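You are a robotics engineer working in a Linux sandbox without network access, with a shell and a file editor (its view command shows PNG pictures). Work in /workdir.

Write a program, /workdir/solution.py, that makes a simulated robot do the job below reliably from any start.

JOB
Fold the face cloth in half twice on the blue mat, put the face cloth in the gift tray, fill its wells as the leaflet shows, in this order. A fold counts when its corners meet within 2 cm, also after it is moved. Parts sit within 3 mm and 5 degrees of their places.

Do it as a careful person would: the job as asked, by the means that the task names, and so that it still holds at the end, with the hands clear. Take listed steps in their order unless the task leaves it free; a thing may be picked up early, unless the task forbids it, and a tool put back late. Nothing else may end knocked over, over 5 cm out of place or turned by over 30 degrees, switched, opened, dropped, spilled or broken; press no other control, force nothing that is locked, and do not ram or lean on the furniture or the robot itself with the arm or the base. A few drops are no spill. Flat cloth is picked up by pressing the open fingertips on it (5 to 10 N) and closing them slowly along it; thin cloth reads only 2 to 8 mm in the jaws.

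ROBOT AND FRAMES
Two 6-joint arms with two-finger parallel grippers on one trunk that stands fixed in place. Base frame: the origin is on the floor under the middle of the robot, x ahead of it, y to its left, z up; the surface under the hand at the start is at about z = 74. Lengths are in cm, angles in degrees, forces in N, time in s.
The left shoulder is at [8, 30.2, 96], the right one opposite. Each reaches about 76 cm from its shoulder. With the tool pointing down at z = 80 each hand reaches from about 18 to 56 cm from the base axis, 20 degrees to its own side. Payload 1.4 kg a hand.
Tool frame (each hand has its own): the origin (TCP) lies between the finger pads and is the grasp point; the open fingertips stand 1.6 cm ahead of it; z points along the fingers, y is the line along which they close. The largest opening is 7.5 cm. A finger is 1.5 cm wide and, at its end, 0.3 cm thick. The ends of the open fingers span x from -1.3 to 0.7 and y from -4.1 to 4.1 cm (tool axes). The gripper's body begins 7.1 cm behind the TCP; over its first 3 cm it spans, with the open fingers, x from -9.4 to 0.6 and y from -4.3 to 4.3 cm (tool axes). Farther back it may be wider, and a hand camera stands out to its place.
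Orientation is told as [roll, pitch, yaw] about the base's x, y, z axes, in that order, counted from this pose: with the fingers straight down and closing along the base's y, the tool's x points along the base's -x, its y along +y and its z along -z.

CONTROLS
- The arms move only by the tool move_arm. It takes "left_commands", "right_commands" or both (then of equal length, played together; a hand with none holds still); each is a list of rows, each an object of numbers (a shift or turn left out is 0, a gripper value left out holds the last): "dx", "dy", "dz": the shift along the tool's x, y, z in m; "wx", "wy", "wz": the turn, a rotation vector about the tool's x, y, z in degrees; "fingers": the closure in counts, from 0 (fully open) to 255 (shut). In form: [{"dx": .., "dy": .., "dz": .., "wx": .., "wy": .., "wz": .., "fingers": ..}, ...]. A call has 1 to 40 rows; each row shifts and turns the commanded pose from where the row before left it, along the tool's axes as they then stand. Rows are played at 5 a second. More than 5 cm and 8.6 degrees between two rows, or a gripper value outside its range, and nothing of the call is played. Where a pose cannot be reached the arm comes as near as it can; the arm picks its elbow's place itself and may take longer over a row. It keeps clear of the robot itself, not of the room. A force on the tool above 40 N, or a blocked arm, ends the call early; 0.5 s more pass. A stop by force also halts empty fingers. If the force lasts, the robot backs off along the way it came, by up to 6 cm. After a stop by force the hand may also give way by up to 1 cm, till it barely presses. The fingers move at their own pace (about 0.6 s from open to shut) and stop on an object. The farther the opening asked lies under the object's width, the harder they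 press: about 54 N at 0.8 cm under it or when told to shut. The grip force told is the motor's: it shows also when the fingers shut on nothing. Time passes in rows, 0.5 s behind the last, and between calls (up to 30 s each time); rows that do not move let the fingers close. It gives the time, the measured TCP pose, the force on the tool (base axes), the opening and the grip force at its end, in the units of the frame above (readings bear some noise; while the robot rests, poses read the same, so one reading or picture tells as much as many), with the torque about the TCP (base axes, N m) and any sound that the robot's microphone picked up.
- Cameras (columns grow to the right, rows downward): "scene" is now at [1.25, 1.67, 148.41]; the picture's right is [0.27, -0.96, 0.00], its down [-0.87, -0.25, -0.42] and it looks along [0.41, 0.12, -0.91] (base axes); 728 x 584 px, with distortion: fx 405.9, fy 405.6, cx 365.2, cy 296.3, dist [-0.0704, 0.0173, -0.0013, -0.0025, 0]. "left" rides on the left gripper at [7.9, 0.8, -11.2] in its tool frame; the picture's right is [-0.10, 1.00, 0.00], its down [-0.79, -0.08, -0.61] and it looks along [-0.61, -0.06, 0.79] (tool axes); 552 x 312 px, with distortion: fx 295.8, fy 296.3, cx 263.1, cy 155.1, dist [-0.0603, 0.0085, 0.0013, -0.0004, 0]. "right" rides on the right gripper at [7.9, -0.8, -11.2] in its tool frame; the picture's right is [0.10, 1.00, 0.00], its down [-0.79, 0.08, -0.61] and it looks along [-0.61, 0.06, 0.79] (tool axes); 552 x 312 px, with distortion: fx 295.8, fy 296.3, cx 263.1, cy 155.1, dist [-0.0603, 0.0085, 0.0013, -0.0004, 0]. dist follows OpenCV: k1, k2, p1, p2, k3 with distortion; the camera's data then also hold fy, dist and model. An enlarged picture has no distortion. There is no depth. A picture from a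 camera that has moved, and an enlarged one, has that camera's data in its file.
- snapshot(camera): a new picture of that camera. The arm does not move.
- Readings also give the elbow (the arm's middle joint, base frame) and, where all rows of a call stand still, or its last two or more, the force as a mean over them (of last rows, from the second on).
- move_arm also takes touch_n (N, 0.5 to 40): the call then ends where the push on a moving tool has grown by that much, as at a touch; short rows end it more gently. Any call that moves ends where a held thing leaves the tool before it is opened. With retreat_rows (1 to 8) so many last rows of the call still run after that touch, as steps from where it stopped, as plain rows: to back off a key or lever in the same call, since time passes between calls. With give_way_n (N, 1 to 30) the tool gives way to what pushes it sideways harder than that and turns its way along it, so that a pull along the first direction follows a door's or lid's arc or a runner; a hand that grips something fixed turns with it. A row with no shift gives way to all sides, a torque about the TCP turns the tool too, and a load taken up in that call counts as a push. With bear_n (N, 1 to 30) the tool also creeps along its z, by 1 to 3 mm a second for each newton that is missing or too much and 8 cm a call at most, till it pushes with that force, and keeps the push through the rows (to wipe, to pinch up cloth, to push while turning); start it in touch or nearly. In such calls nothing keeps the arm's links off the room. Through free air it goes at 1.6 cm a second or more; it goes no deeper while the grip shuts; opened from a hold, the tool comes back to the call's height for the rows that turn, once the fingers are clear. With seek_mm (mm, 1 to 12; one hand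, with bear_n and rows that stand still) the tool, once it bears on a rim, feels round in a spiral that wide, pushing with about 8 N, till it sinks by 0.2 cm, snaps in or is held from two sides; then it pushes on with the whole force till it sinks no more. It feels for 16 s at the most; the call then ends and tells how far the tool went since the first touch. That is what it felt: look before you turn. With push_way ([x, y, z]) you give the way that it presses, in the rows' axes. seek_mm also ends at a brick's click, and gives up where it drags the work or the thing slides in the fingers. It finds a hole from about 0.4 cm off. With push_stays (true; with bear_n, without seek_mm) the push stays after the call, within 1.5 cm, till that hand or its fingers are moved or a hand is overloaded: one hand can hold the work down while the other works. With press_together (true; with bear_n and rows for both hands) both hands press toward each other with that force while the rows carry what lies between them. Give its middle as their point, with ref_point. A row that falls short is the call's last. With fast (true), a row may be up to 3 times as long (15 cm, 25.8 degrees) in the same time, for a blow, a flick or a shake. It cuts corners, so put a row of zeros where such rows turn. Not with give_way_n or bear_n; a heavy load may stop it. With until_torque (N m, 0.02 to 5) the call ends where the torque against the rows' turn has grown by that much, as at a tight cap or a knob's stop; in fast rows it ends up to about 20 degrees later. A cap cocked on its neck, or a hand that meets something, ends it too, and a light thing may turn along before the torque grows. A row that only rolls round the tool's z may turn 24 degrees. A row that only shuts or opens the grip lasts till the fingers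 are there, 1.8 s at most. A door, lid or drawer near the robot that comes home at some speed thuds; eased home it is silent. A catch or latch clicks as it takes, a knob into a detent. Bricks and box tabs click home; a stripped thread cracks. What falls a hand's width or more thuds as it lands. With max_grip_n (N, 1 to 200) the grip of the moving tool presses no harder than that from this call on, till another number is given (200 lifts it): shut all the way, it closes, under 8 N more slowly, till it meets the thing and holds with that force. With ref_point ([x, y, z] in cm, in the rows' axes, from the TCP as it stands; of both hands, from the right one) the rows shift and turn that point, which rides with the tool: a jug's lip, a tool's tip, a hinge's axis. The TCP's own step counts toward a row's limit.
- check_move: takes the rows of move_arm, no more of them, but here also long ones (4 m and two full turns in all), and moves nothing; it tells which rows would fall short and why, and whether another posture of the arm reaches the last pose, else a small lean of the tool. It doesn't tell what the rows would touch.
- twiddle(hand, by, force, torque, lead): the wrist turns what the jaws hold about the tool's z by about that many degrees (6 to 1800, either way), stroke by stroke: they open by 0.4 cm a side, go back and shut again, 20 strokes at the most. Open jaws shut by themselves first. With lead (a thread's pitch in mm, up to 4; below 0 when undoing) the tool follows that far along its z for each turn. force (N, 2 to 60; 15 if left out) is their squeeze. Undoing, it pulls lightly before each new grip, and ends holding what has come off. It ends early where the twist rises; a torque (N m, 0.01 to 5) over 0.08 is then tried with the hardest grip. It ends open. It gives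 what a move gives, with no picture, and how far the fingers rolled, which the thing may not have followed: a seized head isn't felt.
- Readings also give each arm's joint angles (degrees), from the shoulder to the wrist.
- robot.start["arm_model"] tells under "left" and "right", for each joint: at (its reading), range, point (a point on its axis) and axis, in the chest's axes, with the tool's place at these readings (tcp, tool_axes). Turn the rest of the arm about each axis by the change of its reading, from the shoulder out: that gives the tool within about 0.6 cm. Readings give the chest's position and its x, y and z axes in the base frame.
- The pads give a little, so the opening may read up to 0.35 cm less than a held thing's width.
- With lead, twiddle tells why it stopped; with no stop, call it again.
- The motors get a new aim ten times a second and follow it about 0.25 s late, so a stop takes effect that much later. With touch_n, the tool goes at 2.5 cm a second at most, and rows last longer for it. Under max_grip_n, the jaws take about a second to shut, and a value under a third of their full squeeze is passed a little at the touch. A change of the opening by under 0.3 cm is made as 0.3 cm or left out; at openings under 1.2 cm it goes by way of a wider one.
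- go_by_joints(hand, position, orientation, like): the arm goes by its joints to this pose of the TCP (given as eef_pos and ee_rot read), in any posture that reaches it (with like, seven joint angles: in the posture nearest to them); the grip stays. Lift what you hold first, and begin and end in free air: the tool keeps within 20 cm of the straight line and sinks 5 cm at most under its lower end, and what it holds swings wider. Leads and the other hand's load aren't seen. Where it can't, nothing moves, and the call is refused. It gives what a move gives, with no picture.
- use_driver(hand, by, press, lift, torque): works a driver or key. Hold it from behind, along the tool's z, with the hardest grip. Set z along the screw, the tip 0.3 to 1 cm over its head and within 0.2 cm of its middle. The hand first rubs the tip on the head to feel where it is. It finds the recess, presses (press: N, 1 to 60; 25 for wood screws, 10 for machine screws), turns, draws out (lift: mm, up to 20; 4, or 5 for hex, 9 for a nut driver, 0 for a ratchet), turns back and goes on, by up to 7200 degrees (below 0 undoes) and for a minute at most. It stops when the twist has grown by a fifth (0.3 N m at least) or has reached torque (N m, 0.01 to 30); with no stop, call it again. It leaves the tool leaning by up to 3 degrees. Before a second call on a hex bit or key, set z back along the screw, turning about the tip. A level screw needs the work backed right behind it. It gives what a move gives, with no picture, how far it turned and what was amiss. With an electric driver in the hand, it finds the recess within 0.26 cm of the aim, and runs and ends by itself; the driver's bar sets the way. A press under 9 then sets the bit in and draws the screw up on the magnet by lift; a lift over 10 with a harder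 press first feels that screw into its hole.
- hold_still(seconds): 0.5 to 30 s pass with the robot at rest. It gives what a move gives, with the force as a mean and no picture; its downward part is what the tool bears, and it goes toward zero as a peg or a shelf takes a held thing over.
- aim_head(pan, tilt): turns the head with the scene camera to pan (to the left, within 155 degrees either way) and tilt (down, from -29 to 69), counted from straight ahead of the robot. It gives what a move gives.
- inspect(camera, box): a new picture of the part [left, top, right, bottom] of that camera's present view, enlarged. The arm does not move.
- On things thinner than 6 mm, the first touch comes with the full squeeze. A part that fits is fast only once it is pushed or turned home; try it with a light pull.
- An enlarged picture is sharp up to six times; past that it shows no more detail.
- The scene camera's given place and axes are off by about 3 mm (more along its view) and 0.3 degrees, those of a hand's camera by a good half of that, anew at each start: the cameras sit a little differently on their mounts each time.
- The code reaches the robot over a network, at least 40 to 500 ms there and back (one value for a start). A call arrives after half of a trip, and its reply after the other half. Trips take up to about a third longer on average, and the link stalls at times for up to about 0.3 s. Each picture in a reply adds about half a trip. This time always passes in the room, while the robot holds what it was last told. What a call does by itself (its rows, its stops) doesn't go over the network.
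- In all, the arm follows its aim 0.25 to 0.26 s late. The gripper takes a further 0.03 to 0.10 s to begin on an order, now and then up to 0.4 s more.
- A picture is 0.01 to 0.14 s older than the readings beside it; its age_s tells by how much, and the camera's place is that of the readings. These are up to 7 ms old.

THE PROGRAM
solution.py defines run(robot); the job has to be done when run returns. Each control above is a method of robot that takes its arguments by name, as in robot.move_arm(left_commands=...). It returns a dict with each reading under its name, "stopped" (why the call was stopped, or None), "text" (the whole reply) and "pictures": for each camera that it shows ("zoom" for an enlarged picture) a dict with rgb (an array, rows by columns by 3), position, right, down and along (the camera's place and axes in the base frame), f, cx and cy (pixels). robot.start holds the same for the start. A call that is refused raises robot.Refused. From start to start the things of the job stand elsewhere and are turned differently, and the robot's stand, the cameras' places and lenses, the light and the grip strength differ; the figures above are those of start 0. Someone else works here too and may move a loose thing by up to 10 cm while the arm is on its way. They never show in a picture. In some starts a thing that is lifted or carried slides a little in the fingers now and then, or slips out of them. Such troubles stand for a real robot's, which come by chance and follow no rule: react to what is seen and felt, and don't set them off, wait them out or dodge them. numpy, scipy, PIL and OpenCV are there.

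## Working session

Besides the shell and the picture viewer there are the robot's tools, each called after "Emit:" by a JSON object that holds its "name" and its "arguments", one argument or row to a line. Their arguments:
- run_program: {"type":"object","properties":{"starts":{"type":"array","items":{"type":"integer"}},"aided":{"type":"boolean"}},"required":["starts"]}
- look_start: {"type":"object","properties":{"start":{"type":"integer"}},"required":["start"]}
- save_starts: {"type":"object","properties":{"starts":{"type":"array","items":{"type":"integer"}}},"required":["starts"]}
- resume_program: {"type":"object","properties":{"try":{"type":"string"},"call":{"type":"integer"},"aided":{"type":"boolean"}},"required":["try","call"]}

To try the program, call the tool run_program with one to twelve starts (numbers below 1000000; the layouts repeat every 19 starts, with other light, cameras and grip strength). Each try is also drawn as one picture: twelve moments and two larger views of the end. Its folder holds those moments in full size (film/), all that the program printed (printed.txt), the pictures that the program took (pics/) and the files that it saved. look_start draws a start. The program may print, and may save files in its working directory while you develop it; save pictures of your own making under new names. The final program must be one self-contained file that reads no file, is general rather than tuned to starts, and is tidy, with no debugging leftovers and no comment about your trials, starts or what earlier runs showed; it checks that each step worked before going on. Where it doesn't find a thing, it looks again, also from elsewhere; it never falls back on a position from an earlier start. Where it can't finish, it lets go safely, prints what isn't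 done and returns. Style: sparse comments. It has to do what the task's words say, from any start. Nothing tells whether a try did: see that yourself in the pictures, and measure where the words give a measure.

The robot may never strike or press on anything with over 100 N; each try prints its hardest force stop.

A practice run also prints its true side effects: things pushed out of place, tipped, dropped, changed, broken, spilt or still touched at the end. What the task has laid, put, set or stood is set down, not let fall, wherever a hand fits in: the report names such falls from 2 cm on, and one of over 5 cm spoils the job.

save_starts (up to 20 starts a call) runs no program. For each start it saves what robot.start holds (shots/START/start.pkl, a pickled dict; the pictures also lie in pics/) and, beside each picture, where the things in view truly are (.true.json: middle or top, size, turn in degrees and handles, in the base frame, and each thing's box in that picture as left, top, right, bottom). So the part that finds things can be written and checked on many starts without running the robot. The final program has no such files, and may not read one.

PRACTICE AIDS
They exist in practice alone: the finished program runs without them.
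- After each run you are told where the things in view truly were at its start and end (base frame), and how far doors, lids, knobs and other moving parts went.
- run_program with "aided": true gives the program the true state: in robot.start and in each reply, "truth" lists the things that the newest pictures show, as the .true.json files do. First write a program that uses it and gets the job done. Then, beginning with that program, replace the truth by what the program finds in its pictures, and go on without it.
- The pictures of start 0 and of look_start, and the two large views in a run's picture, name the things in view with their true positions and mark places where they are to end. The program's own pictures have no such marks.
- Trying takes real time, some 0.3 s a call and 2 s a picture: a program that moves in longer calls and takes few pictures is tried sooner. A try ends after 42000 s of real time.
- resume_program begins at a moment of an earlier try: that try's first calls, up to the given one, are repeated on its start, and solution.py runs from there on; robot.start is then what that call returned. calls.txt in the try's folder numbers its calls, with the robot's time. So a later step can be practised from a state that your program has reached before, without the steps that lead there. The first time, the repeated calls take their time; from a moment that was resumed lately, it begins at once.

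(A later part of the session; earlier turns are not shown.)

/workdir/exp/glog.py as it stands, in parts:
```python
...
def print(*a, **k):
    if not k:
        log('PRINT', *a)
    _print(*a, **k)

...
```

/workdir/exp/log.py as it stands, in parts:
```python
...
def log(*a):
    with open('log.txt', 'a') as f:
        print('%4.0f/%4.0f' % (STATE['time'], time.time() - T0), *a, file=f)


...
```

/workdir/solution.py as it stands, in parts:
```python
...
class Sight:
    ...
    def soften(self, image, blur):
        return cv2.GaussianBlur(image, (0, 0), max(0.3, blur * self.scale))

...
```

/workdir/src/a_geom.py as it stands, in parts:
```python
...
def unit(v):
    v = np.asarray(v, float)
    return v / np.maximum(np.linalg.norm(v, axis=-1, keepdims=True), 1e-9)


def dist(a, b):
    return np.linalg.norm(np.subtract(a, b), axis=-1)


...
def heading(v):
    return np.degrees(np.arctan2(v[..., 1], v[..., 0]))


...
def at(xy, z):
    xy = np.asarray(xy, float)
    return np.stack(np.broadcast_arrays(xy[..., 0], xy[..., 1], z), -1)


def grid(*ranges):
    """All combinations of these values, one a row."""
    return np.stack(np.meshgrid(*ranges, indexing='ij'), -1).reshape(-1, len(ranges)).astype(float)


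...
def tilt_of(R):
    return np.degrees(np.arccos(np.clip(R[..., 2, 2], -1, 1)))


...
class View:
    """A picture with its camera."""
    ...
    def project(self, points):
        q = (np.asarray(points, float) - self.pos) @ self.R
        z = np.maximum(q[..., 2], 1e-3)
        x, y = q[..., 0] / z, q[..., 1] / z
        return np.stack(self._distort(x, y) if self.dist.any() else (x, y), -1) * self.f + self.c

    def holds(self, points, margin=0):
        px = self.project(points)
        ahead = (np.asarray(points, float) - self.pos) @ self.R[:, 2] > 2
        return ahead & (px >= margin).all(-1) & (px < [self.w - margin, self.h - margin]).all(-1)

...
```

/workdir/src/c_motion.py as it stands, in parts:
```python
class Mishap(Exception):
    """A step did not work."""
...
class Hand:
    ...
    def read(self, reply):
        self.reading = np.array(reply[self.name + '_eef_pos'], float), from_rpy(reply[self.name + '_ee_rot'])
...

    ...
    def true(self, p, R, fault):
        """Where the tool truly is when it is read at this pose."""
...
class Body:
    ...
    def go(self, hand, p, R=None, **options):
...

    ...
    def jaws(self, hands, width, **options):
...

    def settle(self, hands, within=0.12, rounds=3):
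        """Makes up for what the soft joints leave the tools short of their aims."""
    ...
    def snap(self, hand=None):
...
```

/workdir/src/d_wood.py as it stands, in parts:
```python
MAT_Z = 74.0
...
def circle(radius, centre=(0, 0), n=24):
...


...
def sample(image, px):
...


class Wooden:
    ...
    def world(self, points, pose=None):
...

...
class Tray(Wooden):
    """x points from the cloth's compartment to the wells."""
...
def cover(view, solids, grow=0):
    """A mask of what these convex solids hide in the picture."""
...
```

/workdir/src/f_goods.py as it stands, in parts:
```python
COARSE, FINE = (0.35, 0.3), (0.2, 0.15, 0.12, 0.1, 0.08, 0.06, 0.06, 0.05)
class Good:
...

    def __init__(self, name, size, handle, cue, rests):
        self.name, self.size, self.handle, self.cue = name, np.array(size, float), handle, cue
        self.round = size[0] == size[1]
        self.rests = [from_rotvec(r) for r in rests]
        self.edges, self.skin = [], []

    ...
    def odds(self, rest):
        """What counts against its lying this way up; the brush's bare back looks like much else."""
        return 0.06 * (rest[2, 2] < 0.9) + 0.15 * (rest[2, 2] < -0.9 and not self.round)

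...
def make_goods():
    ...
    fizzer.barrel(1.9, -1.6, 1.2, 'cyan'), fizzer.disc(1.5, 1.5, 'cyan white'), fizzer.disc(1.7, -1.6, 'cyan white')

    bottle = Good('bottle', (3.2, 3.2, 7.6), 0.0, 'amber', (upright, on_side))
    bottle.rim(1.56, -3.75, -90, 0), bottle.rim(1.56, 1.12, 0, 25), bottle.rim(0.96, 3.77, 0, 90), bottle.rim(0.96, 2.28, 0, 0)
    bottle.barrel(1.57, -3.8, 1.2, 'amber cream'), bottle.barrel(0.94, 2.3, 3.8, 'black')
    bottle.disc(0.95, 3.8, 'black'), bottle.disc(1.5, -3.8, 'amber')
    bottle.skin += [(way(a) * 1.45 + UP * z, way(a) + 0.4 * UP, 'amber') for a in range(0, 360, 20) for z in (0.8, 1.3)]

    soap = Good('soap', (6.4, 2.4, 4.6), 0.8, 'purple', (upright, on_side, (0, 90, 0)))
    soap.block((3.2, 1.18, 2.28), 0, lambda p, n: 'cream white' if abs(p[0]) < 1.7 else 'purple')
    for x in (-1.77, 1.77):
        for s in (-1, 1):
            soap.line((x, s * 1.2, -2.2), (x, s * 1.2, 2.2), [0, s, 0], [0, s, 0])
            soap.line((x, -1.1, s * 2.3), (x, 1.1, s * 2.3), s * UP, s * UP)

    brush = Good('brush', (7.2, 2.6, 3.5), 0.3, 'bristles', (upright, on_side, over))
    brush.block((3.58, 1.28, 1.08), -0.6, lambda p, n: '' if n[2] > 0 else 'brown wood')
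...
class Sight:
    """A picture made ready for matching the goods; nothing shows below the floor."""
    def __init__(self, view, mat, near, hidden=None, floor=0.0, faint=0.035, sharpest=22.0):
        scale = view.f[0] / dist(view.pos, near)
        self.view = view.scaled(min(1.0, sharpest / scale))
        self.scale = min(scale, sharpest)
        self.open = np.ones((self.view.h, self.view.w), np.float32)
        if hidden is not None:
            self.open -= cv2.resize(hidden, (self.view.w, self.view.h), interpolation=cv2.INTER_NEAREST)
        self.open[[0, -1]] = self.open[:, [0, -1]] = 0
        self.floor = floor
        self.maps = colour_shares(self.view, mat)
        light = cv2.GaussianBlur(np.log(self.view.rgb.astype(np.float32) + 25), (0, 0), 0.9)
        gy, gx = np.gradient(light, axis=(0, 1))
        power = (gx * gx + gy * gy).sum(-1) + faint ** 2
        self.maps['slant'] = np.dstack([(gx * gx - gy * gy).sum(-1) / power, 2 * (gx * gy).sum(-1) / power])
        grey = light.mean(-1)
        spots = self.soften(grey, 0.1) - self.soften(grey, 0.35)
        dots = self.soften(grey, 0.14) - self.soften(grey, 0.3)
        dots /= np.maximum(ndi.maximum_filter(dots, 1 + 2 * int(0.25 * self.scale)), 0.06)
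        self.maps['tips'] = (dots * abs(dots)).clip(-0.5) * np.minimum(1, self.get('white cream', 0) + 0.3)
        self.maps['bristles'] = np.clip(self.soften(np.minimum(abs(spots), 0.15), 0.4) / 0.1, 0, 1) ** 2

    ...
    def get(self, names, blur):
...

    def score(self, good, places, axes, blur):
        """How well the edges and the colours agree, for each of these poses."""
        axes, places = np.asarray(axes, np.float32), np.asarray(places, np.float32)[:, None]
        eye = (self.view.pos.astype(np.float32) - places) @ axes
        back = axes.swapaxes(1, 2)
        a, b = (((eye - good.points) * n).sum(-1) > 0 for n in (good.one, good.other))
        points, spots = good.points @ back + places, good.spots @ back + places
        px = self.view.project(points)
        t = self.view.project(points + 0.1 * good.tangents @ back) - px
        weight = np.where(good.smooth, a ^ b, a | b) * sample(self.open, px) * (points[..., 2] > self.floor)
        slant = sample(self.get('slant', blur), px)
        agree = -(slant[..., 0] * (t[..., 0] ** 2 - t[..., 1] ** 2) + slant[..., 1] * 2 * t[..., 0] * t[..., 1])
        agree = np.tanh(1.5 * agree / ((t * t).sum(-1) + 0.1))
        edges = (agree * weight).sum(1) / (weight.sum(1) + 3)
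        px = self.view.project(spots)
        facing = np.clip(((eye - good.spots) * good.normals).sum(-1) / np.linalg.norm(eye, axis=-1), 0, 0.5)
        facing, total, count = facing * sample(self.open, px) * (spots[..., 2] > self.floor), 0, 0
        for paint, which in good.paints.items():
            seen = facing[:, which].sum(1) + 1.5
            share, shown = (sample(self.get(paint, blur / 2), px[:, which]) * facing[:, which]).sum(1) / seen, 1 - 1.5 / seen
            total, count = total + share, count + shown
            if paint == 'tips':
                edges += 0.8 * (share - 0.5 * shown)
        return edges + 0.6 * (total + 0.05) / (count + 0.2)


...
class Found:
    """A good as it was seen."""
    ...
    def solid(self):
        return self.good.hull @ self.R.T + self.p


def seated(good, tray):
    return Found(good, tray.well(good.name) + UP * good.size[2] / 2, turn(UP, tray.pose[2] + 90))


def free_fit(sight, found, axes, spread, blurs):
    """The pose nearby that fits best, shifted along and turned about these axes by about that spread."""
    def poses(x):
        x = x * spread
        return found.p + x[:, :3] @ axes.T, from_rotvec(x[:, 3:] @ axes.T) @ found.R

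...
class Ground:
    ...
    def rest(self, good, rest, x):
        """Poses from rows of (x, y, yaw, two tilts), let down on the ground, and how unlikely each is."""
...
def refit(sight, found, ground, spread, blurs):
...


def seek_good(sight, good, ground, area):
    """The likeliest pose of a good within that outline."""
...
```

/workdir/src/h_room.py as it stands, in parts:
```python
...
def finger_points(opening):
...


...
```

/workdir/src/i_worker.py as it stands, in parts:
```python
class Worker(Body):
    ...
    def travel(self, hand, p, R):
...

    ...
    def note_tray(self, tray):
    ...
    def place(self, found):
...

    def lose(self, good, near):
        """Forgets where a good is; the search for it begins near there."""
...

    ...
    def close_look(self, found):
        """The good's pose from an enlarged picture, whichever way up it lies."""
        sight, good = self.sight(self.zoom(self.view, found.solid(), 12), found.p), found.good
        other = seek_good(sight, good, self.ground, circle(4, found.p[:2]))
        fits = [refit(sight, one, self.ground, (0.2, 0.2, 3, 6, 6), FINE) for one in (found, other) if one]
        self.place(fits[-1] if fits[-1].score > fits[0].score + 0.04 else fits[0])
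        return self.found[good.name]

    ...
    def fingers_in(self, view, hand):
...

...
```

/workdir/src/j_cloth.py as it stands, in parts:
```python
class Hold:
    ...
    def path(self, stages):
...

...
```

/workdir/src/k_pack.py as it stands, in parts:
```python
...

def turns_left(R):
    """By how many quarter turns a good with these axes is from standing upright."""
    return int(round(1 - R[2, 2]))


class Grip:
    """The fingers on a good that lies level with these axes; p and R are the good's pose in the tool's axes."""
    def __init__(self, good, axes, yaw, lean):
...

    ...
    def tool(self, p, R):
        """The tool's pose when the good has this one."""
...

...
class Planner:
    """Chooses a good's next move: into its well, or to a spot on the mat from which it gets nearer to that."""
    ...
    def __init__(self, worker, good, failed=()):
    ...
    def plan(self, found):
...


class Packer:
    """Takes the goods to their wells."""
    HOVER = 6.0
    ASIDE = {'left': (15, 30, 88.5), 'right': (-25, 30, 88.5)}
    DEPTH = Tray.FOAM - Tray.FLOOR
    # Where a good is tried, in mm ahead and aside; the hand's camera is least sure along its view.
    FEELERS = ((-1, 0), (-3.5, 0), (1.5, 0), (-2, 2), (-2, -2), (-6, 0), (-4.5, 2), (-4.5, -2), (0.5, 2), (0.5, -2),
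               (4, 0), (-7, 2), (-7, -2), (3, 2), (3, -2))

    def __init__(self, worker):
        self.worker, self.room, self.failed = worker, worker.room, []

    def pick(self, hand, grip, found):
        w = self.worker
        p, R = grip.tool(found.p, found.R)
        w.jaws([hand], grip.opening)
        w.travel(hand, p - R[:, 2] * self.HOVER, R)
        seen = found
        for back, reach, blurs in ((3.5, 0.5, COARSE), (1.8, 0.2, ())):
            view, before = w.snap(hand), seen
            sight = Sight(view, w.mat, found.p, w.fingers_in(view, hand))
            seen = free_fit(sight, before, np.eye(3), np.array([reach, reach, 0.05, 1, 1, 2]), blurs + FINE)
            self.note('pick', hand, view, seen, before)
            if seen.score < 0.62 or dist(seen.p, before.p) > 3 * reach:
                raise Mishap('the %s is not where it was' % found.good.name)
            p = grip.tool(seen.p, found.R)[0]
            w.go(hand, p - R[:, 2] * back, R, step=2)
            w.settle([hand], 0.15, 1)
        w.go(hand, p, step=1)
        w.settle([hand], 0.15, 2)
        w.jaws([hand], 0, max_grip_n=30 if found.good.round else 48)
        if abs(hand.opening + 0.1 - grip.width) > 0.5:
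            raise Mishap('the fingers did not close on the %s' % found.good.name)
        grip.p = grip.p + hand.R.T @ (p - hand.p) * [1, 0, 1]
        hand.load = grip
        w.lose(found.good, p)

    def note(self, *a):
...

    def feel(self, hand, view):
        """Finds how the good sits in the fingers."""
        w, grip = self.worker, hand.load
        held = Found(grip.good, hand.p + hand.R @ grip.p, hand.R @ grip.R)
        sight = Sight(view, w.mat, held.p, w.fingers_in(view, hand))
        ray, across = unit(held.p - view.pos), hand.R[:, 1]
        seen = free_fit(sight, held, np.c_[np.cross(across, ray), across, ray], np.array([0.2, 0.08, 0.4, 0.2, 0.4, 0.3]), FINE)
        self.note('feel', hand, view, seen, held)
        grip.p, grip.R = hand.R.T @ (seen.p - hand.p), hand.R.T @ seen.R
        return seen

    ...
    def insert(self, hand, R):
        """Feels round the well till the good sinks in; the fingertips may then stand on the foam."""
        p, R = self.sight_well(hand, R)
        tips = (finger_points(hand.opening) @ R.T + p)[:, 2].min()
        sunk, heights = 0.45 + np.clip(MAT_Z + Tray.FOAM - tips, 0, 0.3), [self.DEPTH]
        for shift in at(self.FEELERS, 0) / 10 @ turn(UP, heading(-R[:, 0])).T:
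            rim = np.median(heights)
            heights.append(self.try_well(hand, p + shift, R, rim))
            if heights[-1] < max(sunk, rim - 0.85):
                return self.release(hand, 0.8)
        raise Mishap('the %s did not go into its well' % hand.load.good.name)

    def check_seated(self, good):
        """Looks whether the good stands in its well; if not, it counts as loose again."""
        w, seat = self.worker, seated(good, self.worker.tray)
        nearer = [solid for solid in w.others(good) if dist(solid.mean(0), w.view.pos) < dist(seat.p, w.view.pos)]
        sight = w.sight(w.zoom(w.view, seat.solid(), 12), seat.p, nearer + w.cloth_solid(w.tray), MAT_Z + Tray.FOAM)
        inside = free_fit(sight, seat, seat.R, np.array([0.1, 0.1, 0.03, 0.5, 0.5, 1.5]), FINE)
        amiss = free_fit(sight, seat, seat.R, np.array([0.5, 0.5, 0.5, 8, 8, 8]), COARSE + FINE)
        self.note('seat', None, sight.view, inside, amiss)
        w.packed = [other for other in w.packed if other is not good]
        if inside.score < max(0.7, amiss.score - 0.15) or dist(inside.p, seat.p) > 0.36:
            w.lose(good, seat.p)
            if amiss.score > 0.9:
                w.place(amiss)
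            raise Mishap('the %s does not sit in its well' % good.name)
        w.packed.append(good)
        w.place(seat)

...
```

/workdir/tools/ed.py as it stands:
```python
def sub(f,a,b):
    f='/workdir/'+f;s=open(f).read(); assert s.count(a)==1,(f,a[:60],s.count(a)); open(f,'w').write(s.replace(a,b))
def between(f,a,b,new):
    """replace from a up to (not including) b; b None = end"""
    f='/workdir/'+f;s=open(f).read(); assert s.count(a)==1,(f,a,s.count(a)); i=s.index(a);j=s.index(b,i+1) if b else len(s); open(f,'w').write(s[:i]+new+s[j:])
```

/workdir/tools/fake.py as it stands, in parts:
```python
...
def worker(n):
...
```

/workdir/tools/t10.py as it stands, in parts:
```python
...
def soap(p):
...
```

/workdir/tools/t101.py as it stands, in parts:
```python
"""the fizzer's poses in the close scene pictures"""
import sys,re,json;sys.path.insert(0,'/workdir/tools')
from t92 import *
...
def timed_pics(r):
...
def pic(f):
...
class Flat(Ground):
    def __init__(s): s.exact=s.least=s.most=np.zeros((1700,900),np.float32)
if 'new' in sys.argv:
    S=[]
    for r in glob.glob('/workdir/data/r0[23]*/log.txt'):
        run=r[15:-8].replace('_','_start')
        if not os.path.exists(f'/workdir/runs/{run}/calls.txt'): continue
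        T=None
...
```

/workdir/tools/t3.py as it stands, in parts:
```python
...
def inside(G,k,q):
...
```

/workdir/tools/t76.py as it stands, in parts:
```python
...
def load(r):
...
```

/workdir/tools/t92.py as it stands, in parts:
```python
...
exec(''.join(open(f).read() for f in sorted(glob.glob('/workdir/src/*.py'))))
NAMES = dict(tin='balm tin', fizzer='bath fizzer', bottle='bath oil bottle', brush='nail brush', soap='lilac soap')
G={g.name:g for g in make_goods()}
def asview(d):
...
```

View /workdir/pics/a.png

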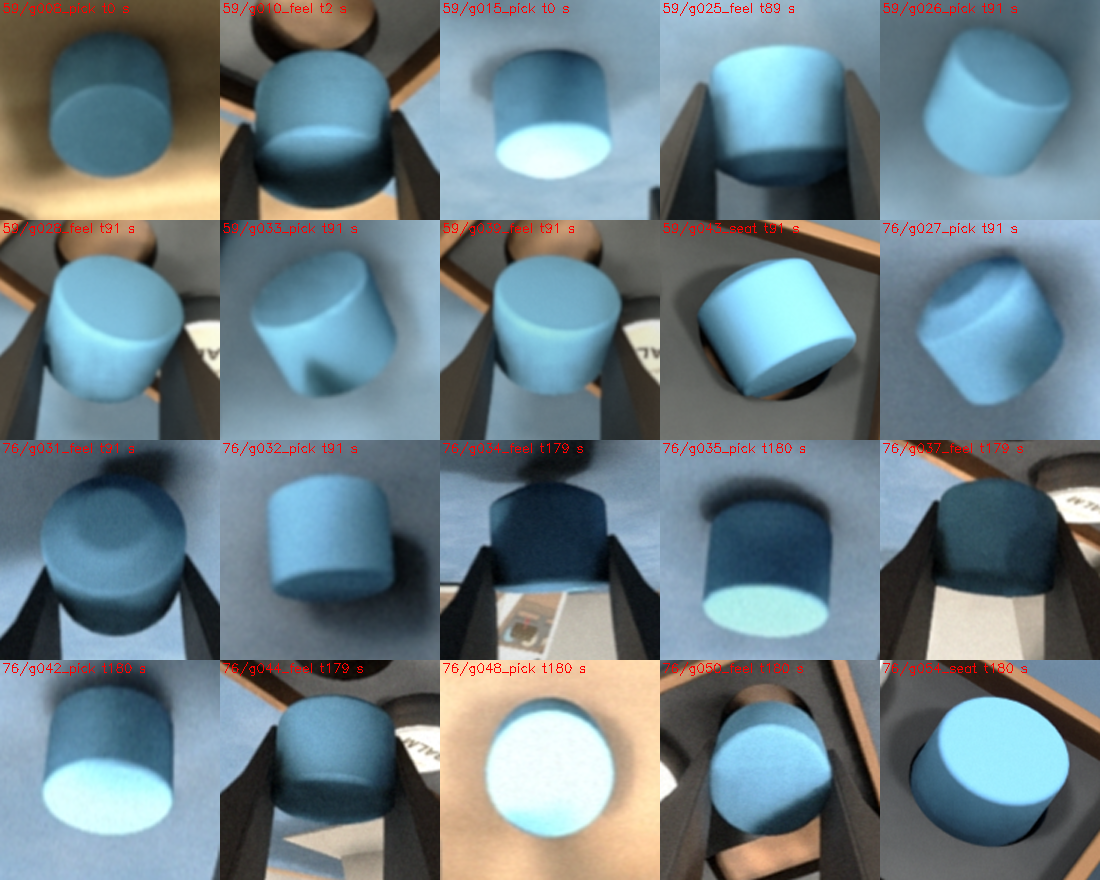

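```bash
cd /workdir && python3 -c "
import cv2,glob,numpy as np
fs=sorted(glob.glob('/tmp/f9*.png'))[:3];print(fs);cv2.imwrite('pics/a.png',np.hstack([cv2.imread(f) for f in fs]))"
```

```text
['/tmp/f91_1227.png', '/tmp/f91_1258.png', '/tmp/f91_754.png']
```

View /workdir/pics/a.png

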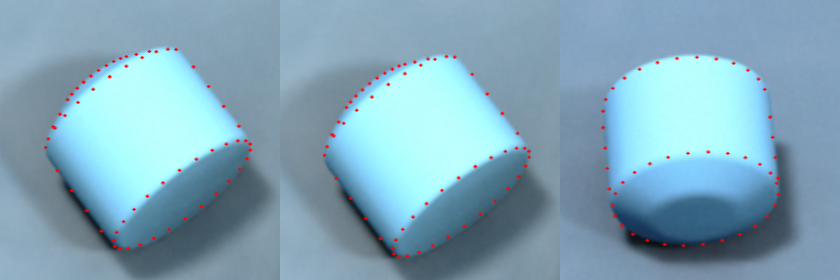

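```bash
cd /workdir && python3 - <<'EOF'
import sys;sys.path.insert(0,'tools')
from ed import *
f='src/i_worker.py'
between(f,"        other = seek_good(sight, good, self.ground, circle(4, found.p[:2]))","        return self.found[good.name]",
'''        other = seek_good(sight, good, self.ground, circle(4, found.p[:2])) or found
        options = [found, other] + [other.flipped()] * (turns_left(other.R) == 1)
        fits = [refit(sight, one, self.ground, (0.2, 0.2, 3, 6, 6), FINE) for one in options]
        best, lead = max(fits, key=lambda fit: fit.score), 0.1 if turns_left(found.R) else 0.04
        self.place(best if best.score > fits[0].score + lead else fits[0])
''')
f='src/f_goods.py'
sub(f,'''        return self.good.hull @ self.R.T + self.p

''','''        return self.good.hull @ self.R.T + self.p

    def flipped(self):
        """The same, with its top and bottom swapped."""
        return Found(self.good, self.p, self.R * [1, -1, -1])


def turns_left(R):
    """By how many quarter turns a good with these axes is from standing upright."""
    return int(round(1 - R[2, 2]))

''')
f='src/k_pack.py'
sub(f,'''def turns_left(R):
    """By how many quarter turns a good with these axes is from standing upright."""
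    return int(round(1 - R[2, 2]))


''','')
between(f,"    FEELERS = (","\n    def __init__(self, worker):",'''    FEELERS = ((0, 0), (-2.5, 0), (2.5, 0), (-1, 2), (-1, -2), (-5, 0), (5, 0), (1.5, 2), (1.5, -2), (-3.5, 2), (-3.5, -2),
               (4, 2), (4, -2))
''')
between(f,"    def pick(self, hand, grip, found):","        w.go(hand, p, step=1)\n",'''    def fit_from(self, hand, view, found, spread, blurs):
        """The good's pose in a picture of the hand's camera; the spread is told up, across and along the view."""
        w, ray = self.worker, unit(found.p - view.pos)
        sight, across = Sight(view, w.mat, found.p, w.fingers_in(view, hand), faint=0.1), unit(np.cross(ray, hand.R[:, 0]))
        return free_fit(sight, found, np.c_[np.cross(across, ray), across, ray], np.array(spread), blurs + FINE)

    def pick(self, hand, grip, found):
        w = self.worker
        p, R = grip.tool(found.p, found.R)
        w.jaws([hand], grip.opening)
        w.travel(hand, p - R[:, 2] * self.HOVER, R)
        seen = found
        for back, spread, blurs in ((3.5, 0.65, COARSE), (1.8, 0.25, ())):
            view, before = w.snap(hand), seen
            seen = self.fit_from(hand, view, before, [spread] * 3 + [1.5] * 3, blurs)
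            self.note('pick', hand, view, seen, before)
            if seen.score < 0.5 or dist(seen.p, before.p) > 4.5 * spread:
                raise Mishap('the %s is not where it was' % found.good.name)
            p = grip.tool(seen.p, found.R)[0]
            w.go(hand, p - R[:, 2] * back, R, step=2)
            w.settle([hand], 0.15, 1)
''')
between(f,"        w, grip = self.worker, hand.load\n        held = Found(","        self.note('feel'",'''        grip = hand.load
        held = Found(grip.good, hand.p + hand.R @ grip.p, hand.R @ grip.R)
        seen = self.fit_from(hand, view, held, (0.2, 0.08, 0.15, 0.2, 0.4, 0.3), ())
''')
between(f,"        tips = (finger_points(hand.opening)","        for shift in at(self.FEELERS",'''        shortfall = MAT_Z + Tray.FOAM - (finger_points(hand.opening) @ R.T + p)[:, 2].min()
        if shortfall > 0.5:
            raise Mishap('the %s is held too low' % hand.load.good.name)
        sunk, heights = 0.45 + np.clip(shortfall + 0.1, 0, 0.3), [self.DEPTH]
''')
between(f,"        inside = free_fit(sight, seat, seat.R, np.array([0.1, 0.1","        w.packed.append(good)\n        w.place(seat)",'''        inside, over = (free_fit(sight, one, seat.R, np.array([0.1, 0.1, 0.03, 0.5, 0.5, 1.5]), FINE) for one in (seat, seat.flipped()))
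        amiss = free_fit(sight, seat, seat.R, np.array([0.5, 0.5, 0.5, 8, 8, 8]), COARSE + FINE)
        self.note('seat', None, sight.view, inside, amiss)
        self.note('seat', None, sight.view, over, amiss)
        w.packed = [other for other in w.packed if other is not good]
        upside_down = over.score > inside.score - 0.05 and dist(over.p, seat.p) < min(0.3, dist(inside.p, seat.p) - 0.12)
        if upside_down or inside.score < max(0.7, amiss.score - 0.15) or dist(inside.p, seat.p) > 0.36:
            w.lose(good, seat.p)
            if upside_down or amiss.score > 0.9:
                w.place(over if upside_down else amiss)
            raise Mishap('the %s does not sit in its well' % good.name)
''')
EOF
sed -n '/def feel/,/def bear/p;/def insert/,/def onward/p' src/k_pack.py
cat > tools/t102.py <<'EOF'
"""seat checks with the present models; pick scores"""
import sys;sys.path.insert(0,'/workdir/tools')
from t92 import *
from multiprocessing import Pool
def job(f):
    d=pickle.load(open(f,'rb'))
    if 'tray' not in d: return
    g=G[d['name']];tray=Tray(d['tray']);seat=seated(g,tray);v=asview(d['view'])
    others=[seated(o,tray).solid() for o in list(G.values())[:list(G).index(g.name)]]
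    near=[s for s in others if dist(s.mean(0),v.pos)<dist(seat.p,v.pos)]+[tray.world(grid((-14.7,1.7),(-8.2,8.2),(0.5,4.0)))]
    s=Sight(v,d['mat'],seat.p,cover(v,near),MAT_Z+Tray.FOAM)
    a,b=(free_fit(s,one,seat.R,np.array([0.1,0.1,0.03,0.5,0.5,1.5]),FINE) for one in (seat,seat.flipped()))
    c=free_fit(s,seat,seat.R,np.array([0.5,0.5,0.5,8,8,8]),COARSE+FINE);t=d['truth'].get(NAMES[g.name],{})
    up=b.score>a.score-0.05 and dist(b.p,seat.p)<min(0.3,dist(a.p,seat.p)-0.12);bad=a.score<max(0.7,c.score-0.15) or dist(a.p,seat.p)>0.36
    ok=t.get('tilt',0)<6 and abs(t.get('centre',[0,0,0])[2]-seat.p[2])<0.25
    return g.name,f[14:-9],ok,bool(up),bool(bad),a.score,dist(a.p,seat.p),b.score,dist(b.p,seat.p),c.score,t.get('tilt',0),t.get('centre',[0,0,0])[2]-seat.p[2]
cv2.setNumThreads(1)
with Pool(2) as P: R=[r for r in P.map(job,sorted(glob.glob('/workdir/data/r0*/g*_seat.pkl'))) if r]
for n in G:
    e=np.array([r[5:10] for r in R if r[0]==n and r[2] and not r[3] and not r[4]]);print(n,len(e),'min',e.min(0).round(2),'max',e.max(0).round(2),'gap %.2f'%(e[:,4]-e[:,0]).max())
for r in R:
    if not r[2] or r[3] or r[4]: print(r[:5],np.round(r[5:],2))
EOF
OMP_NUM_THREADS=1 python3 tools/t102.py
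```

```text
    def feel(self, hand, view):
        """Finds how the good sits in the fingers."""
        grip = hand.load
        held = Found(grip.good, hand.p + hand.R @ grip.p, hand.R @ grip.R)
        seen = self.fit_from(hand, view, held, (0.2, 0.08, 0.15, 0.2, 0.4, 0.3), ())
        self.note('feel', hand, view, seen, held)
        grip.p, grip.R = hand.R.T @ (seen.p - hand.p), hand.R.T @ seen.R
        return seen

    def bear(self, hand, force, rows, **options):
    def insert(self, hand, R):
        """Feels round the well till the good sinks in; the fingertips may then stand on the foam."""
        p, R = self.sight_well(hand, R)
        shortfall = MAT_Z + Tray.FOAM - (finger_points(hand.opening) @ R.T + p)[:, 2].min()
        if shortfall > 0.5:
            raise Mishap('the %s is held too low' % hand.load.good.name)
        sunk, heights = 0.45 + np.clip(shortfall + 0.1, 0, 0.3), [self.DEPTH]
        for shift in at(self.FEELERS, 0) / 10 @ turn(UP, heading(-R[:, 0])).T:
            rim = np.median(heights)
            heights.append(self.try_well(hand, p + shift, R, rim))
            if heights[-1] < max(sunk, rim - 0.85):
                return self.release(hand, 0.8)
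        raise Mishap('the %s did not go into its well' % hand.load.good.name)

    def check_seated(self, good):
        """Looks whether the good stands in its well; if not, it counts as loose again."""
        w, seat = self.worker, seated(good, self.worker.tray)
        nearer = [solid for solid in w.others(good) if dist(solid.mean(0), w.view.pos) < dist(seat.p, w.view.pos)]
        sight = w.sight(w.zoom(w.view, seat.solid(), 12), seat.p, nearer + w.cloth_solid(w.tray), MAT_Z + Tray.FOAM)
        inside, over = (free_fit(sight, one, seat.R, np.array([0.1, 0.1, 0.03, 0.5, 0.5, 1.5]), FINE) for one in (seat, seat.flipped()))
        amiss = free_fit(sight, seat, seat.R, np.array([0.5, 0.5, 0.5, 8, 8, 8]), COARSE + FINE)
        self.note('seat', None, sight.view, inside, amiss)
        self.note('seat', None, sight.view, over, amiss)
        w.packed = [other for other in w.packed if other is not good]
        upside_down = over.score > inside.score - 0.05 and dist(over.p, seat.p) < min(0.3, dist(inside.p, seat.p) - 0.12)
        if upside_down or inside.score < max(0.7, amiss.score - 0.15) or dist(inside.p, seat.p) > 0.36:
            w.lose(good, seat.p)
            if upside_down or amiss.score > 0.9:
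                w.place(over if upside_down else amiss)
            raise Mishap('the %s does not sit in its well' % good.name)
        w.packed.append(good)
        w.place(seat)

    def onward(self, hand, direct):
tin 42 min [1.35 0.04 0.99 0.03 1.37] max [1.38 0.27 1.01 0.27 1.38] gap 0.02
fizzer 39 min [1.36 0.01 1.28 0.15 1.37] max [1.4  0.24 1.38 0.47 1.4 ] gap 0.02
bottle 40 min [1.27 0.04 0.36 0.26 1.28] max [1.37 0.2  0.95 1.44 1.38] gap 0.03
brush 32 min [1.39 0.03 0.9  0.18 1.47] max [1.69 0.28 1.12 0.43 1.73] gap 0.13
soap 14 min [1.26 0.04 1.26 0.04 1.33] max [1.35 0.21 1.35 0.21 1.38] gap 0.09
('soap', 'r026_57/g043', False, False, False) [ 1.29e+00  1.80e-01  1.29e+00  1.80e-01  1.35e+00  1.80e+02 -2.00e-02]
('fizzer', 'r026_59/g043', False, False, False) [1.15e+00 7.00e-02 1.09e+00 2.10e-01 1.19e+00 9.10e+01 4.80e-01]
('brush', 'r026_59/g064', np.True_, False, True) [ 1.54  0.29  1.03  0.35  1.7   0.   -0.07]
('brush', 'r029_90/g039', False, False, True) [ 1.19  0.35  0.92  0.19  1.63 10.    0.53]
('brush', 'r029_97/g028', np.False_, False, True) [1.25 0.18 1.08 0.34 1.72 0.   1.13]
('brush', 'r029_97/g039', np.False_, False, True) [1.25 0.17 1.07 0.35 1.72 0.   1.13]
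('brush', 'r029_97/g046', False, False, True) [ 1.49  0.4   0.99  0.17  1.64 10.    0.53]
('brush', 'r029_97/g050', False, False, True) [ 1.49  0.41  0.99  0.16  1.63 10.    0.53]
('soap', 'r031_146/g052', False, False, False) [ 1.25e+00  8.00e-02  1.25e+00  8.00e-02  1.34e+00  1.80e+02 -2.00e-02]
('fizzer', 'r038_276/g054', False, True, True) [ 1.36e+00  4.70e-01  1.39e+00  1.60e-01  1.40e+00  1.80e+02 -2.00e-02]
('fizzer', 'r038_278/g017', np.False_, False, True) [1.26 1.37 1.23 1.38 1.38 0.   1.18]
('fizzer', 'r038_279/g025', np.False_, False, True) [1.   1.96 0.47 1.39 1.37 0.   1.18]
('soap', 'r038_279/g062', False, False, False) [ 1.22e+00  1.10e-01  1.22e+00  1.10e-01  1.35e+00  1.80e+02 -2.00e-02]
('brush', 'r038_280/g056', np.True_, False, True) [ 1.39  0.14  0.89  0.27  1.58  0.   -0.07]
```

```bash
cd /workdir && cat > tools/t103.py <<'EOF'
import sys,glob;sys.path.insert(0,'/workdir/tools')
from t92 import *
ims=[];last=None;n0=0
for f in sorted(glob.glob('/workdir/data/r0*/g*.pkl')):
    d=pickle.load(open(f,'rb'))
    if d['name']!='soap' or 'feel' in f: continue
    t=d['truth'].get('lilac soap',{}).get('tilt',-1);key=(f[:23],round(t/90),f[-8:])
    if key==last: continue
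    last=key
    if t<45:
        n0+=1
        if n0%5: continue
    v=asview(d['view']);c=v.project(d['seen'][0]);r=int(v.f[0]*4.6/dist(v.pos,d['seen'][0]))
    im=cv2.resize(cv2.getRectSubPix(v.rgb,(2*r,2*r),(float(c[0]),float(c[1]))),(240,240),interpolation=cv2.INTER_CUBIC)
    cv2.putText(im,'%s t%d'%(f[-21:-4],t),(2,12),0,0.42,(255,0,0),1);ims.append(im)
ims=ims[:20]
while len(ims)%5: ims.append(ims[0]*0)
cv2.imwrite('/workdir/pics/a.png',np.vstack([np.hstack(ims[i:i+5]) for i in range(0,len(ims),5)])[...,::-1])
EOF
python3 tools/t103.py; python3 - <<'EOF'
import json,glob
for n in (0,13,14):
    for f in glob.glob('/workdir/shots/%d/pics/*scene.true.json'%n):
        d=json.load(open(f));d=d if isinstance(d,list) else d.get('things',d)
        for t in d:
            if 'soap' in t['name'] or 'leaflet' in t['name']: print(n,t)
EOF
```

```text
0 {'name': 'lilac soap', 'centre': [51.5, 64.0, 77.2], 'size': [6.4, 2.4, 4.6], 'yaw': -8.0, 'tilt': 0, 'foot_top_z': [74.9, 79.5], 'box': [147, 153, 175, 184]}
14 {'name': 'lilac soap', 'centre': [43.5, 58.6, 75.2], 'size': [6.4, 2.4, 4.6], 'yaw': -30.0, 'tilt': 90, 'foot_top_z': [74.0, 76.4], 'box': [152, 193, 189, 224]}
14 {'name': 'gift set leaflet', 'centre': [68.7, 15.8, 87.3], 'size': [42.0, 19.3, 26.5], 'yaw': -106.0, 'tilt': 0, 'foot_top_z': [74.0, 100.5], 'box': [282, 22, 482, 223]}
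```

View /workdir/pics/a.png

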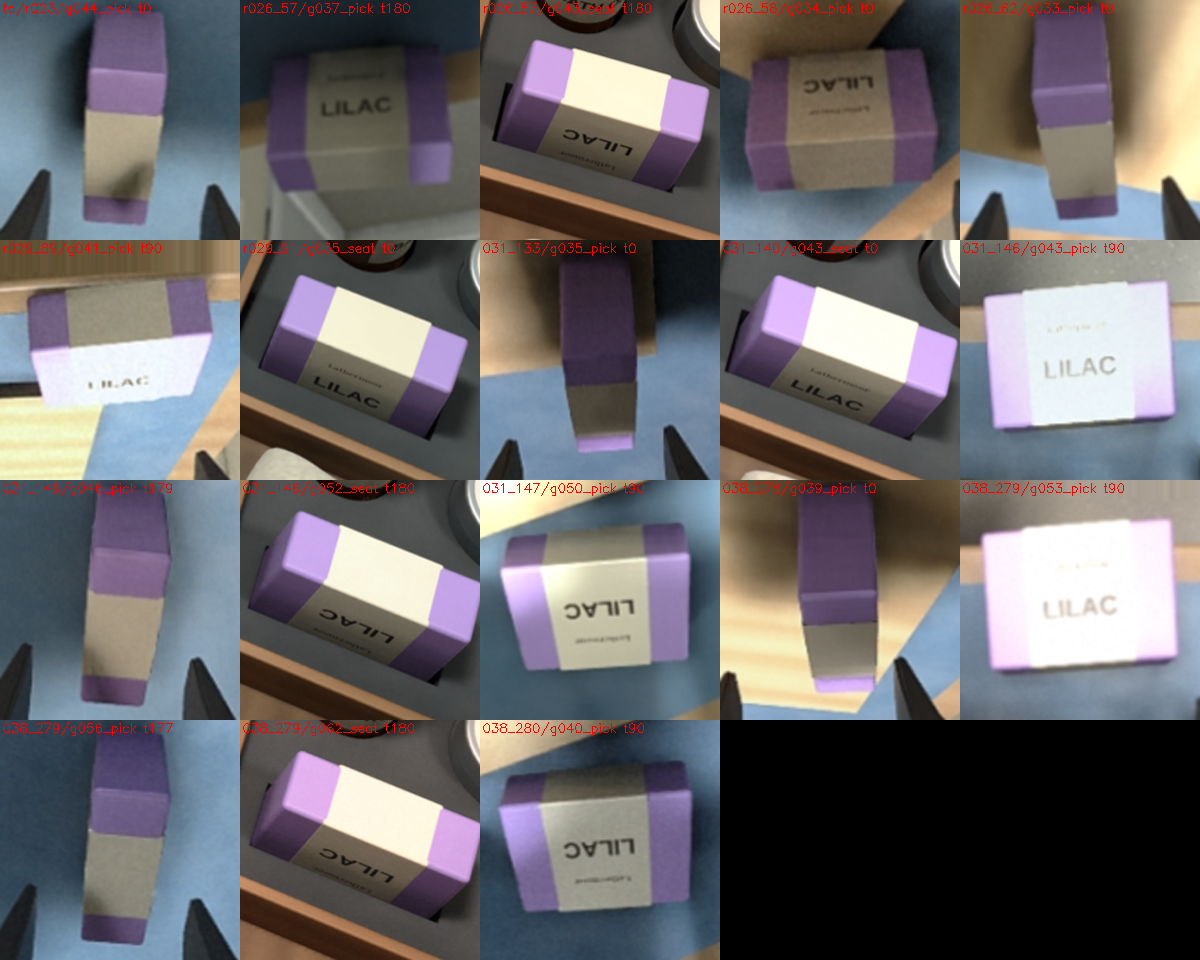

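```bash
cd /workdir && cat > tools/t104.py <<'EOF'
import sys,glob;sys.path.insert(0,'/workdir/tools')
from t92 import *
np.set_printoptions(linewidth=220)
zs=np.arange(-1.4,1.41,0.2);print(' '*34,(zs*10).round().astype(int))
for f in sorted(glob.glob('/workdir/data/r0*/g*.pkl')):
    d=pickle.load(open(f,'rb'))
    if d['name']!='soap' or 'feel' in f or 'tray' not in d: continue
    t=d['truth'].get('lilac soap',{});v=asview(d['view']);g=G['soap'];s=Sight(v,d['mat'],d['seen'][0],None,MAT_Z+Tray.FOAM if 'seat' in f else 0)
    fo=Found(g,*d['seen']);face=unit(v.pos-fo.p)@fo.R[:,1]
    if abs(face)<0.12: continue
    fo=free_fit(s,fo,np.eye(3),np.array([.1,.1,.1,1,1,1]),FINE[3:])
    P=grid(zs,np.arange(-1.1,1.11,0.05),[np.sign(face)*1.2])[:,[1,2,0]]@fo.R.T+fo.p
    grey=np.log(s.view.rgb.astype(np.float32)+25).mean(-1);a=sample(s.soften(grey,0.04),s.view.project(P)).reshape(len(zs),-1)
    print(f[-21:-4],'t%3d y%4d %5.2f'%(t.get('tilt',-1),t.get('yaw',0),face),(100*a.std(1)).round().astype(int))
EOF
python3 tools/t104.py
```

```text
                                   [-14 -12 -10  -8  -6  -4  -2   0   2   4   6   8  10  12  14]
ta/r023/g029_pick t  0 y 126  0.67 [ 1  1  1 10 20 20  9  2  1  1  1  5  4  1  1]
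ta/r023/g030_pick t  0 y 126  0.71 [ 2  1  1 10 23 22 11  2  1  2  1  6  4  1  1]
r026_57/g037_pick t180 y -12  0.78 [ 5  4  5  5  4  4  4  5 17 17  8  3  3  3  2]
r026_57/g038_pick t180 y -12  0.81 [ 5  4  4  6  5  4  3  3 18 19 10  3  3  2  2]
r026_57/g043_seat t180 y -85  0.54 [ 1  1  5  2  1  1  1  4 25 30 19  4  1  1  1]
r026_58/g034_pick t  0 y 126  0.68 [ 1  2  2 10 23 21  9  2  1  1  2  5  2  1  1]
r026_58/g035_pick t  0 y 126  0.72 [ 2  1  2 11 22 22 11  3  2  2  1  6  3  1  2]
r026_58/g044_seat t  0 y  93  0.47 [ 1  1  8 17 21 17  2  1  1  1  1  5  2  0  0]
r026_60/g042_pick t  0 y -45  0.87 [ 3  3  3  9 15 16 12  3  4  3  3  4  3  3  2]
r026_60/g043_pick t  0 y -45  0.89 [ 1  1  1 10 19 17  7  2  2  1  1  3  2  2  2]
r026_60/g048_seat t  0 y-104  0.54 [ 1  1  1 11 25 26 15  1  1  1  1  4  4  1  1]
r026_62/g039_seat t  0 y  86  0.52 [ 1  0  1 10 22 22 11  1  1  1  0  4  3  0  1]
r029_88/g037_seat t  0 y -86  0.54 [ 1  1  1  9 20 21 11  2  2  3  3  5  3  1  1]
r029_89/g041_pick t 90 y -86  0.86 [1 1 1 1 1 1 1 6 1 1 0 1 1 0 7]
r029_89/g042_pick t 90 y -86  0.86 [1 1 1 1 1 1 1 2 1 1 1 1 0 0 5]
r029_89/g043_pick t 90 y -86  0.86 [1 1 1 1 1 1 1 5 0 0 0 1 0 0 5]
r029_89/g044_pick t 90 y -86  0.85 [1 1 1 1 1 1 1 4 1 0 0 0 0 0 4]
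r029_89/g050_pick t 90 y -86 -0.63 [2 2 2 1 1 1 1 1 1 1 1 1 1 2 2]
r029_89/g052_pick t 90 y -86  0.87 [8 8 8 8 8 8 8 4 1 1 1 1 0 1 6]
r029_89/g053_pick t 90 y -86  0.85 [1 1 1 1 1 1 1 3 1 1 1 0 1 0 4]
r029_89/g055_pick t 90 y -86  0.64 [11 12 11  9  7  5  4  3  6 10 15 21 29 39 45]
r029_91/g035_seat t  0 y -91  0.50 [ 2  1  1 10 22 23 12  1  1  0  1  4  3  1  0]
r029_97/g035_seat t  0 y  96  0.46 [ 0  1  2  9 21 20  8  1  1  1  1  4  3  1  1]
r029_99/g049_seat t  0 y -83  0.43 [ 1  4 13 21 19  8  1  1  1  1  3  5  1  1  1]
031_133/g041_seat t  0 y -85  0.54 [ 1  1  1 11 23 23 11  1  1  1  1  5  3  0  0]
031_135/g035_seat t  0 y  96  0.46 [ 1  1  3  9 19 17  6  1  1  0  1  4  3  1  1]
031_140/g043_seat t  0 y -89  0.47 [ 1  1  5 15 24 21  5  1  1  1  2  5  3  1  1]
031_146/g043_pick t 90 y -86  0.99 [0 0 1 1 0 0 0 0 9 7 6 2 0 0 0]
031_146/g044_pick t 90 y -86  1.00 [0 0 1 0 0 0 0 0 1 0 0 0 0 0 0]
031_146/g052_seat t180 y -92  0.48 [ 1  4  3  1  1  1  1 11 25 28 16  3  2  1  1]
031_147/g050_pick t 90 y -30  0.84 [ 6  4  3  2 16 27 27  2  0  0  0  2  5  1  1]
031_147/g051_pick t 90 y -30  0.83 [10 10 10  9 22 31 28  5  4  3  2  2  6  2  1]
031_147/g053_pick t 90 y -29  0.46 [ 0  0  0  2  9 13  8  1  0  0  0  2  2  0  0]
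031_147/g054_pick t 90 y -29  0.35 [ 1  1  3  8 14 14  8  2  1  1  1  3  3  1  1]
031_147/g062_seat t  0 y -89  0.47 [ 1  1  9 20 22 16  1  1  1  1  3  5  2  1  1]
038_266/g040_seat t  0 y -86  0.55 [ 1  1  1  7 18 25 19  1  1  1  1  3  4  1  0]
038_278/g045_seat t  0 y -86  0.54 [ 1  1  1  8 18 21 13  1  1  1  1  4  4  2  1]
038_279/g053_pick t 90 y -86  0.99 [0 0 0 1 0 0 0 0 5 6 5 2 0 0 0]
038_279/g054_pick t 90 y -86  1.00 [0 0 0 0 0 0 0 0 0 0 0 0 0 0 0]
038_279/g062_seat t180 y -92  0.48 [ 1  4  4  3  1  1  1  1 19 26 20  7  0  1  1]
038_280/g040_pick t 90 y -30  0.86 [ 3  2  2  1 16 26 26  2  1  1  1  3  5  1  1]
038_280/g041_pick t 90 y -30  0.83 [ 7  6  6  4 19 30 27  2  1  1  1  3  5  2  2]
038_280/g043_pick t 90 y -29  0.45 [ 0  0  2  7 13 16  9  2  1  1  2  4  4  1  1]
038_280/g044_pick t 90 y -29  0.38 [ 0  1  3  9 17 17  9  3  1  1  2  3  2  1  2]
038_280/g052_seat t  0 y -90  0.47 [ 0  1  4 14 22 20  5  1  1  2  2  5  3  1  1]
```

```bash
cd /workdir && python3 - <<'EOF'
import sys;sys.path.insert(0,'tools')
from ed import *
f='src/f_goods.py'
sub(f,"    def __init__(self, name, size, handle, cue, rests):\n        self.name, self.size, self.handle, self.cue = name, np.array(size, float), handle, cue\n",
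"    def __init__(self, name, size, handle, cue, rests, word_height=0.0):\n        self.name, self.size, self.handle, self.cue, self.word_height = name, np.array(size, float), handle, cue, word_height\n")
sub(f,"(upright, on_side, (0, 90, 0)))","(upright, on_side, (0, 90, 0)), word_height=-0.5)")
sub(f,"0.15 * (rest[2, 2] < -0.9 and not self.round)","0.15 * (rest[2, 2] < -0.9 and self.name == 'brush')")
sub(f,"        grey = light.mean(-1)\n","        grey = self.maps['grey'] = light.mean(-1)\n")
sub(f,'''    def score(self, good, places, axes, blur):''','''    def ink(self, found):
        """How strongly print shows where the good's word should be."""
        facing = unit(self.view.pos - found.p) @ found.R[:, 1]
        word = grid(np.arange(-1.1, 1.1, 0.05), [np.sign(facing) * found.good.size[1] / 2], [found.good.word_height])
        px = self.view.project(word @ found.R.T + found.p)
        return sample(self.maps['grey'], px).std() * (abs(facing) > 0.2) * sample(self.open, px).min()

    def reads_upside_down(self, found):
        return bool(found.good.word_height) and self.ink(found.flipped()) > 0.02 + 2.5 * self.ink(found)

    def score(self, good, places, axes, blur):''')
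f='src/i_worker.py'
sub(f,"        self.place(best if best.score > fits[0].score + lead else fits[0])\n","        best = best if best.score > fits[0].score + lead else fits[0]\n        self.place(best.flipped() if sight.reads_upside_down(best) else best)\n")
f='src/k_pack.py'
sub(f,"        if upside_down or inside.score < max(0.7, amiss.score - 0.15)","        upside_down = upside_down or sight.reads_upside_down(inside)\n        if upside_down or inside.score < max(1.18, amiss.score - 0.2)")
EOF
cat > tools/t105.py <<'EOF'
"""the soap's print in the close scene pictures"""
import sys,re,json;sys.path.insert(0,'/workdir/tools')
src=open('/workdir/tools/t101.py').read();exec(src[:src.index("if 'new'")])
g=G['soap'];ims=[]
for r in sorted(glob.glob('/workdir/data/r0[23]*/log.txt')):
    run=r[15:-8].replace('_','_start');T=None
    if not os.path.exists(f'/workdir/runs/{run}/calls.txt'): continue
    for m in re.finditer(r' *(\d+)/\d+ PLAN soap \[(.*?)\] tilt (\d+) s(\S+) \[(.*?)\] t(\d+) y(\S+)',open(r).read()):
        p,q=np.array(m[2].split(),float),np.array(m[5].split(),float)
        if dist(p,q)>3: continue
        T=T or timed_pics(run);fs=[f for t,f in T if t<int(m[1])+0.6 and 'zoom' in f]
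        vs=[v for v in (View(pic(f)) for f in fs[-3:]+[f for t,f in T if t>int(m[1])+0.6 and 'zoom' in f][:2]) if v.holds(p,60) and v.f[0]>1500 and dist(v.project(p),(v.w/2,v.h/2))<120]
        for v in vs[-1:]:
            s=Sight(v,pickle.load(open(glob.glob(r[:-7]+'g*.pkl')[0],'rb'))['mat'],p);gr=Flat();gr.exact=gr.least=gr.most=gr.exact+(0.9 if q[2]>77 or 75.9<q[2]<76.2 else 0)
            f=seek_good(s,g,gr,circle(4,p[:2]))
            if f: f=refit(s,f,gr,(0.2,0.2,3,6,6),FINE);print(run,m[1],'t',m[6],'y',m[7],'fit t%.0f %.2f up %.0f'%(tilt_of(f.R),f.score,heading(f.R[:,2])),'%.3f %.3f'%(s.ink(f),s.ink(f.flipped())),s.reads_upside_down(f))
EOF
OMP_NUM_THREADS=1 python3 tools/t105.py
```

```text
026_start57 498 t 180 y -12.0 fit t0 1.30 up 0 0.006 0.338 True
029_start88 547 t 0 y 24.0 fit t0 1.15 up 0 0.093 0.008 False
029_start89 610 t 90 y -86.0 fit t90 1.34 up 3 0.003 0.369 True
029_start89 626 t 90 y -86.0 fit t90 1.34 up 4 0.002 0.367 True
029_start89 660 t 90 y -86.0 fit t90 1.34 up 4 0.002 0.370 True
029_start89 1031 t 90 y -86.0 fit t90 1.34 up 3 0.007 0.370 True
029_start99 675 t 0 y -151.0 fit t0 1.28 up 0 0.000 0.000 False
031_start146 806 t 179 y -135.0 fit t0 1.21 up 0 0.008 0.083 True
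031_start147 843 t 90 y -29.0 fit t90 1.26 up 61 0.329 0.001 False
031_start147 896 t 0 y -29.0 fit t0 1.22 up 0 0.123 0.006 False
038_start278 690 t 0 y 24.0 fit t0 1.12 up 0 0.130 0.010 False
038_start279 740 t 177 y -135.0 fit t0 1.20 up 0 0.007 0.073 True
038_start280 723 t 90 y -29.0 fit t90 1.20 up 61 0.292 0.000 False
038_start280 785 t 0 y -29.0 fit t0 1.11 up 0 0.111 0.007 False
```

```bash
cd /workdir && cat > tools/t106.py <<'EOF'
"""offline plans for flipped goods"""
import sys;sys.path.insert(0,'/workdir/tools')
exec(open('/workdir/tools/fake.py').read())
def chain(w,found):
    out=[]
    for _ in range(6):
        pl=Planner(w,found.good)
        try: hand,grip,p,R=pl.plan(found)
        except Mishap as m: out.append(str(m));break
        out.append('%s y%.0f l%d w%.1f fit%.1f->%s'%(hand.name[0],grip.yaw,grip.lean,grip.width,pl.best[1],'WELL' if p is None else '%s t%d'%(p[:2],turns_left(R))))
        if p is None: break
        found=Found(found.good,p,R);w.place(found)
    return ' | '.join(out)
for n in (13,14,10,0):
    w=worker(n);w.cloth_packed=True
    for g in w.goods[:4]: w.packed.append(g)
    w.note_tray(w.tray);soap=w.found['soap']
    if n>12:
        for f in (soap,soap.flipped()): print(n,'soap up %.0f'%heading(f.R[:,2]),chain(w,f))
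    else:
        print(n,'soap over',chain(w,seated(soap.good,w.tray).flipped()))
        w.packed=w.packed[:1]
        for g in w.goods[1:]: w.lose(g,soap.p)
        print(n,'fizzer over',chain(w,seated(w.goods[1],w.tray).flipped()))
EOF
time OMP_NUM_THREADS=1 python3 tools/t106.py
```

```text
13 soap up 4 l y4 l-35 w6.4 fit0.9->[35.5  6. ] t0 | r y45 l10 w2.4 fit1.0->WELL
13 soap up -176 l y4 l40 w6.4 fit1.0->[32.5  9. ] t0 | r y135 l10 w2.4 fit1.0->WELL
14 soap up 60 l y60 l10 w6.4 fit1.0->[32.5  9. ] t1 | l y240 l40 w6.4 fit1.0->[32.5  9. ] t0 | r y150 l10 w2.4 fit1.0->WELL
14 soap up -120 l y60 l40 w6.4 fit0.7->[32.5  9. ] t0 | r y150 l10 w2.4 fit1.0->WELL
10 soap over r y73 l30 w2.4 fit0.4->[33.5 21. ] t2 | l y60 l40 w2.4 fit1.0->[33.5 21. ] t1 | l y60 l40 w2.4 fit1.0->[33.5 21. ] t0 | r y60 l30 w2.4 fit0.9->WELL
10 fizzer over the fizzer is out of reach
0 soap over r y95 l40 w2.4 fit0.3->[32.5 18. ] t1 | l y300 l40 w2.4 fit1.0->[32.5 12. ] t0 | r y45 l10 w2.4 fit0.9->WELL
0 fizzer over the fizzer is out of reach
real	1m58.933s
user	1m58.412s
sys	0m0.280s
```

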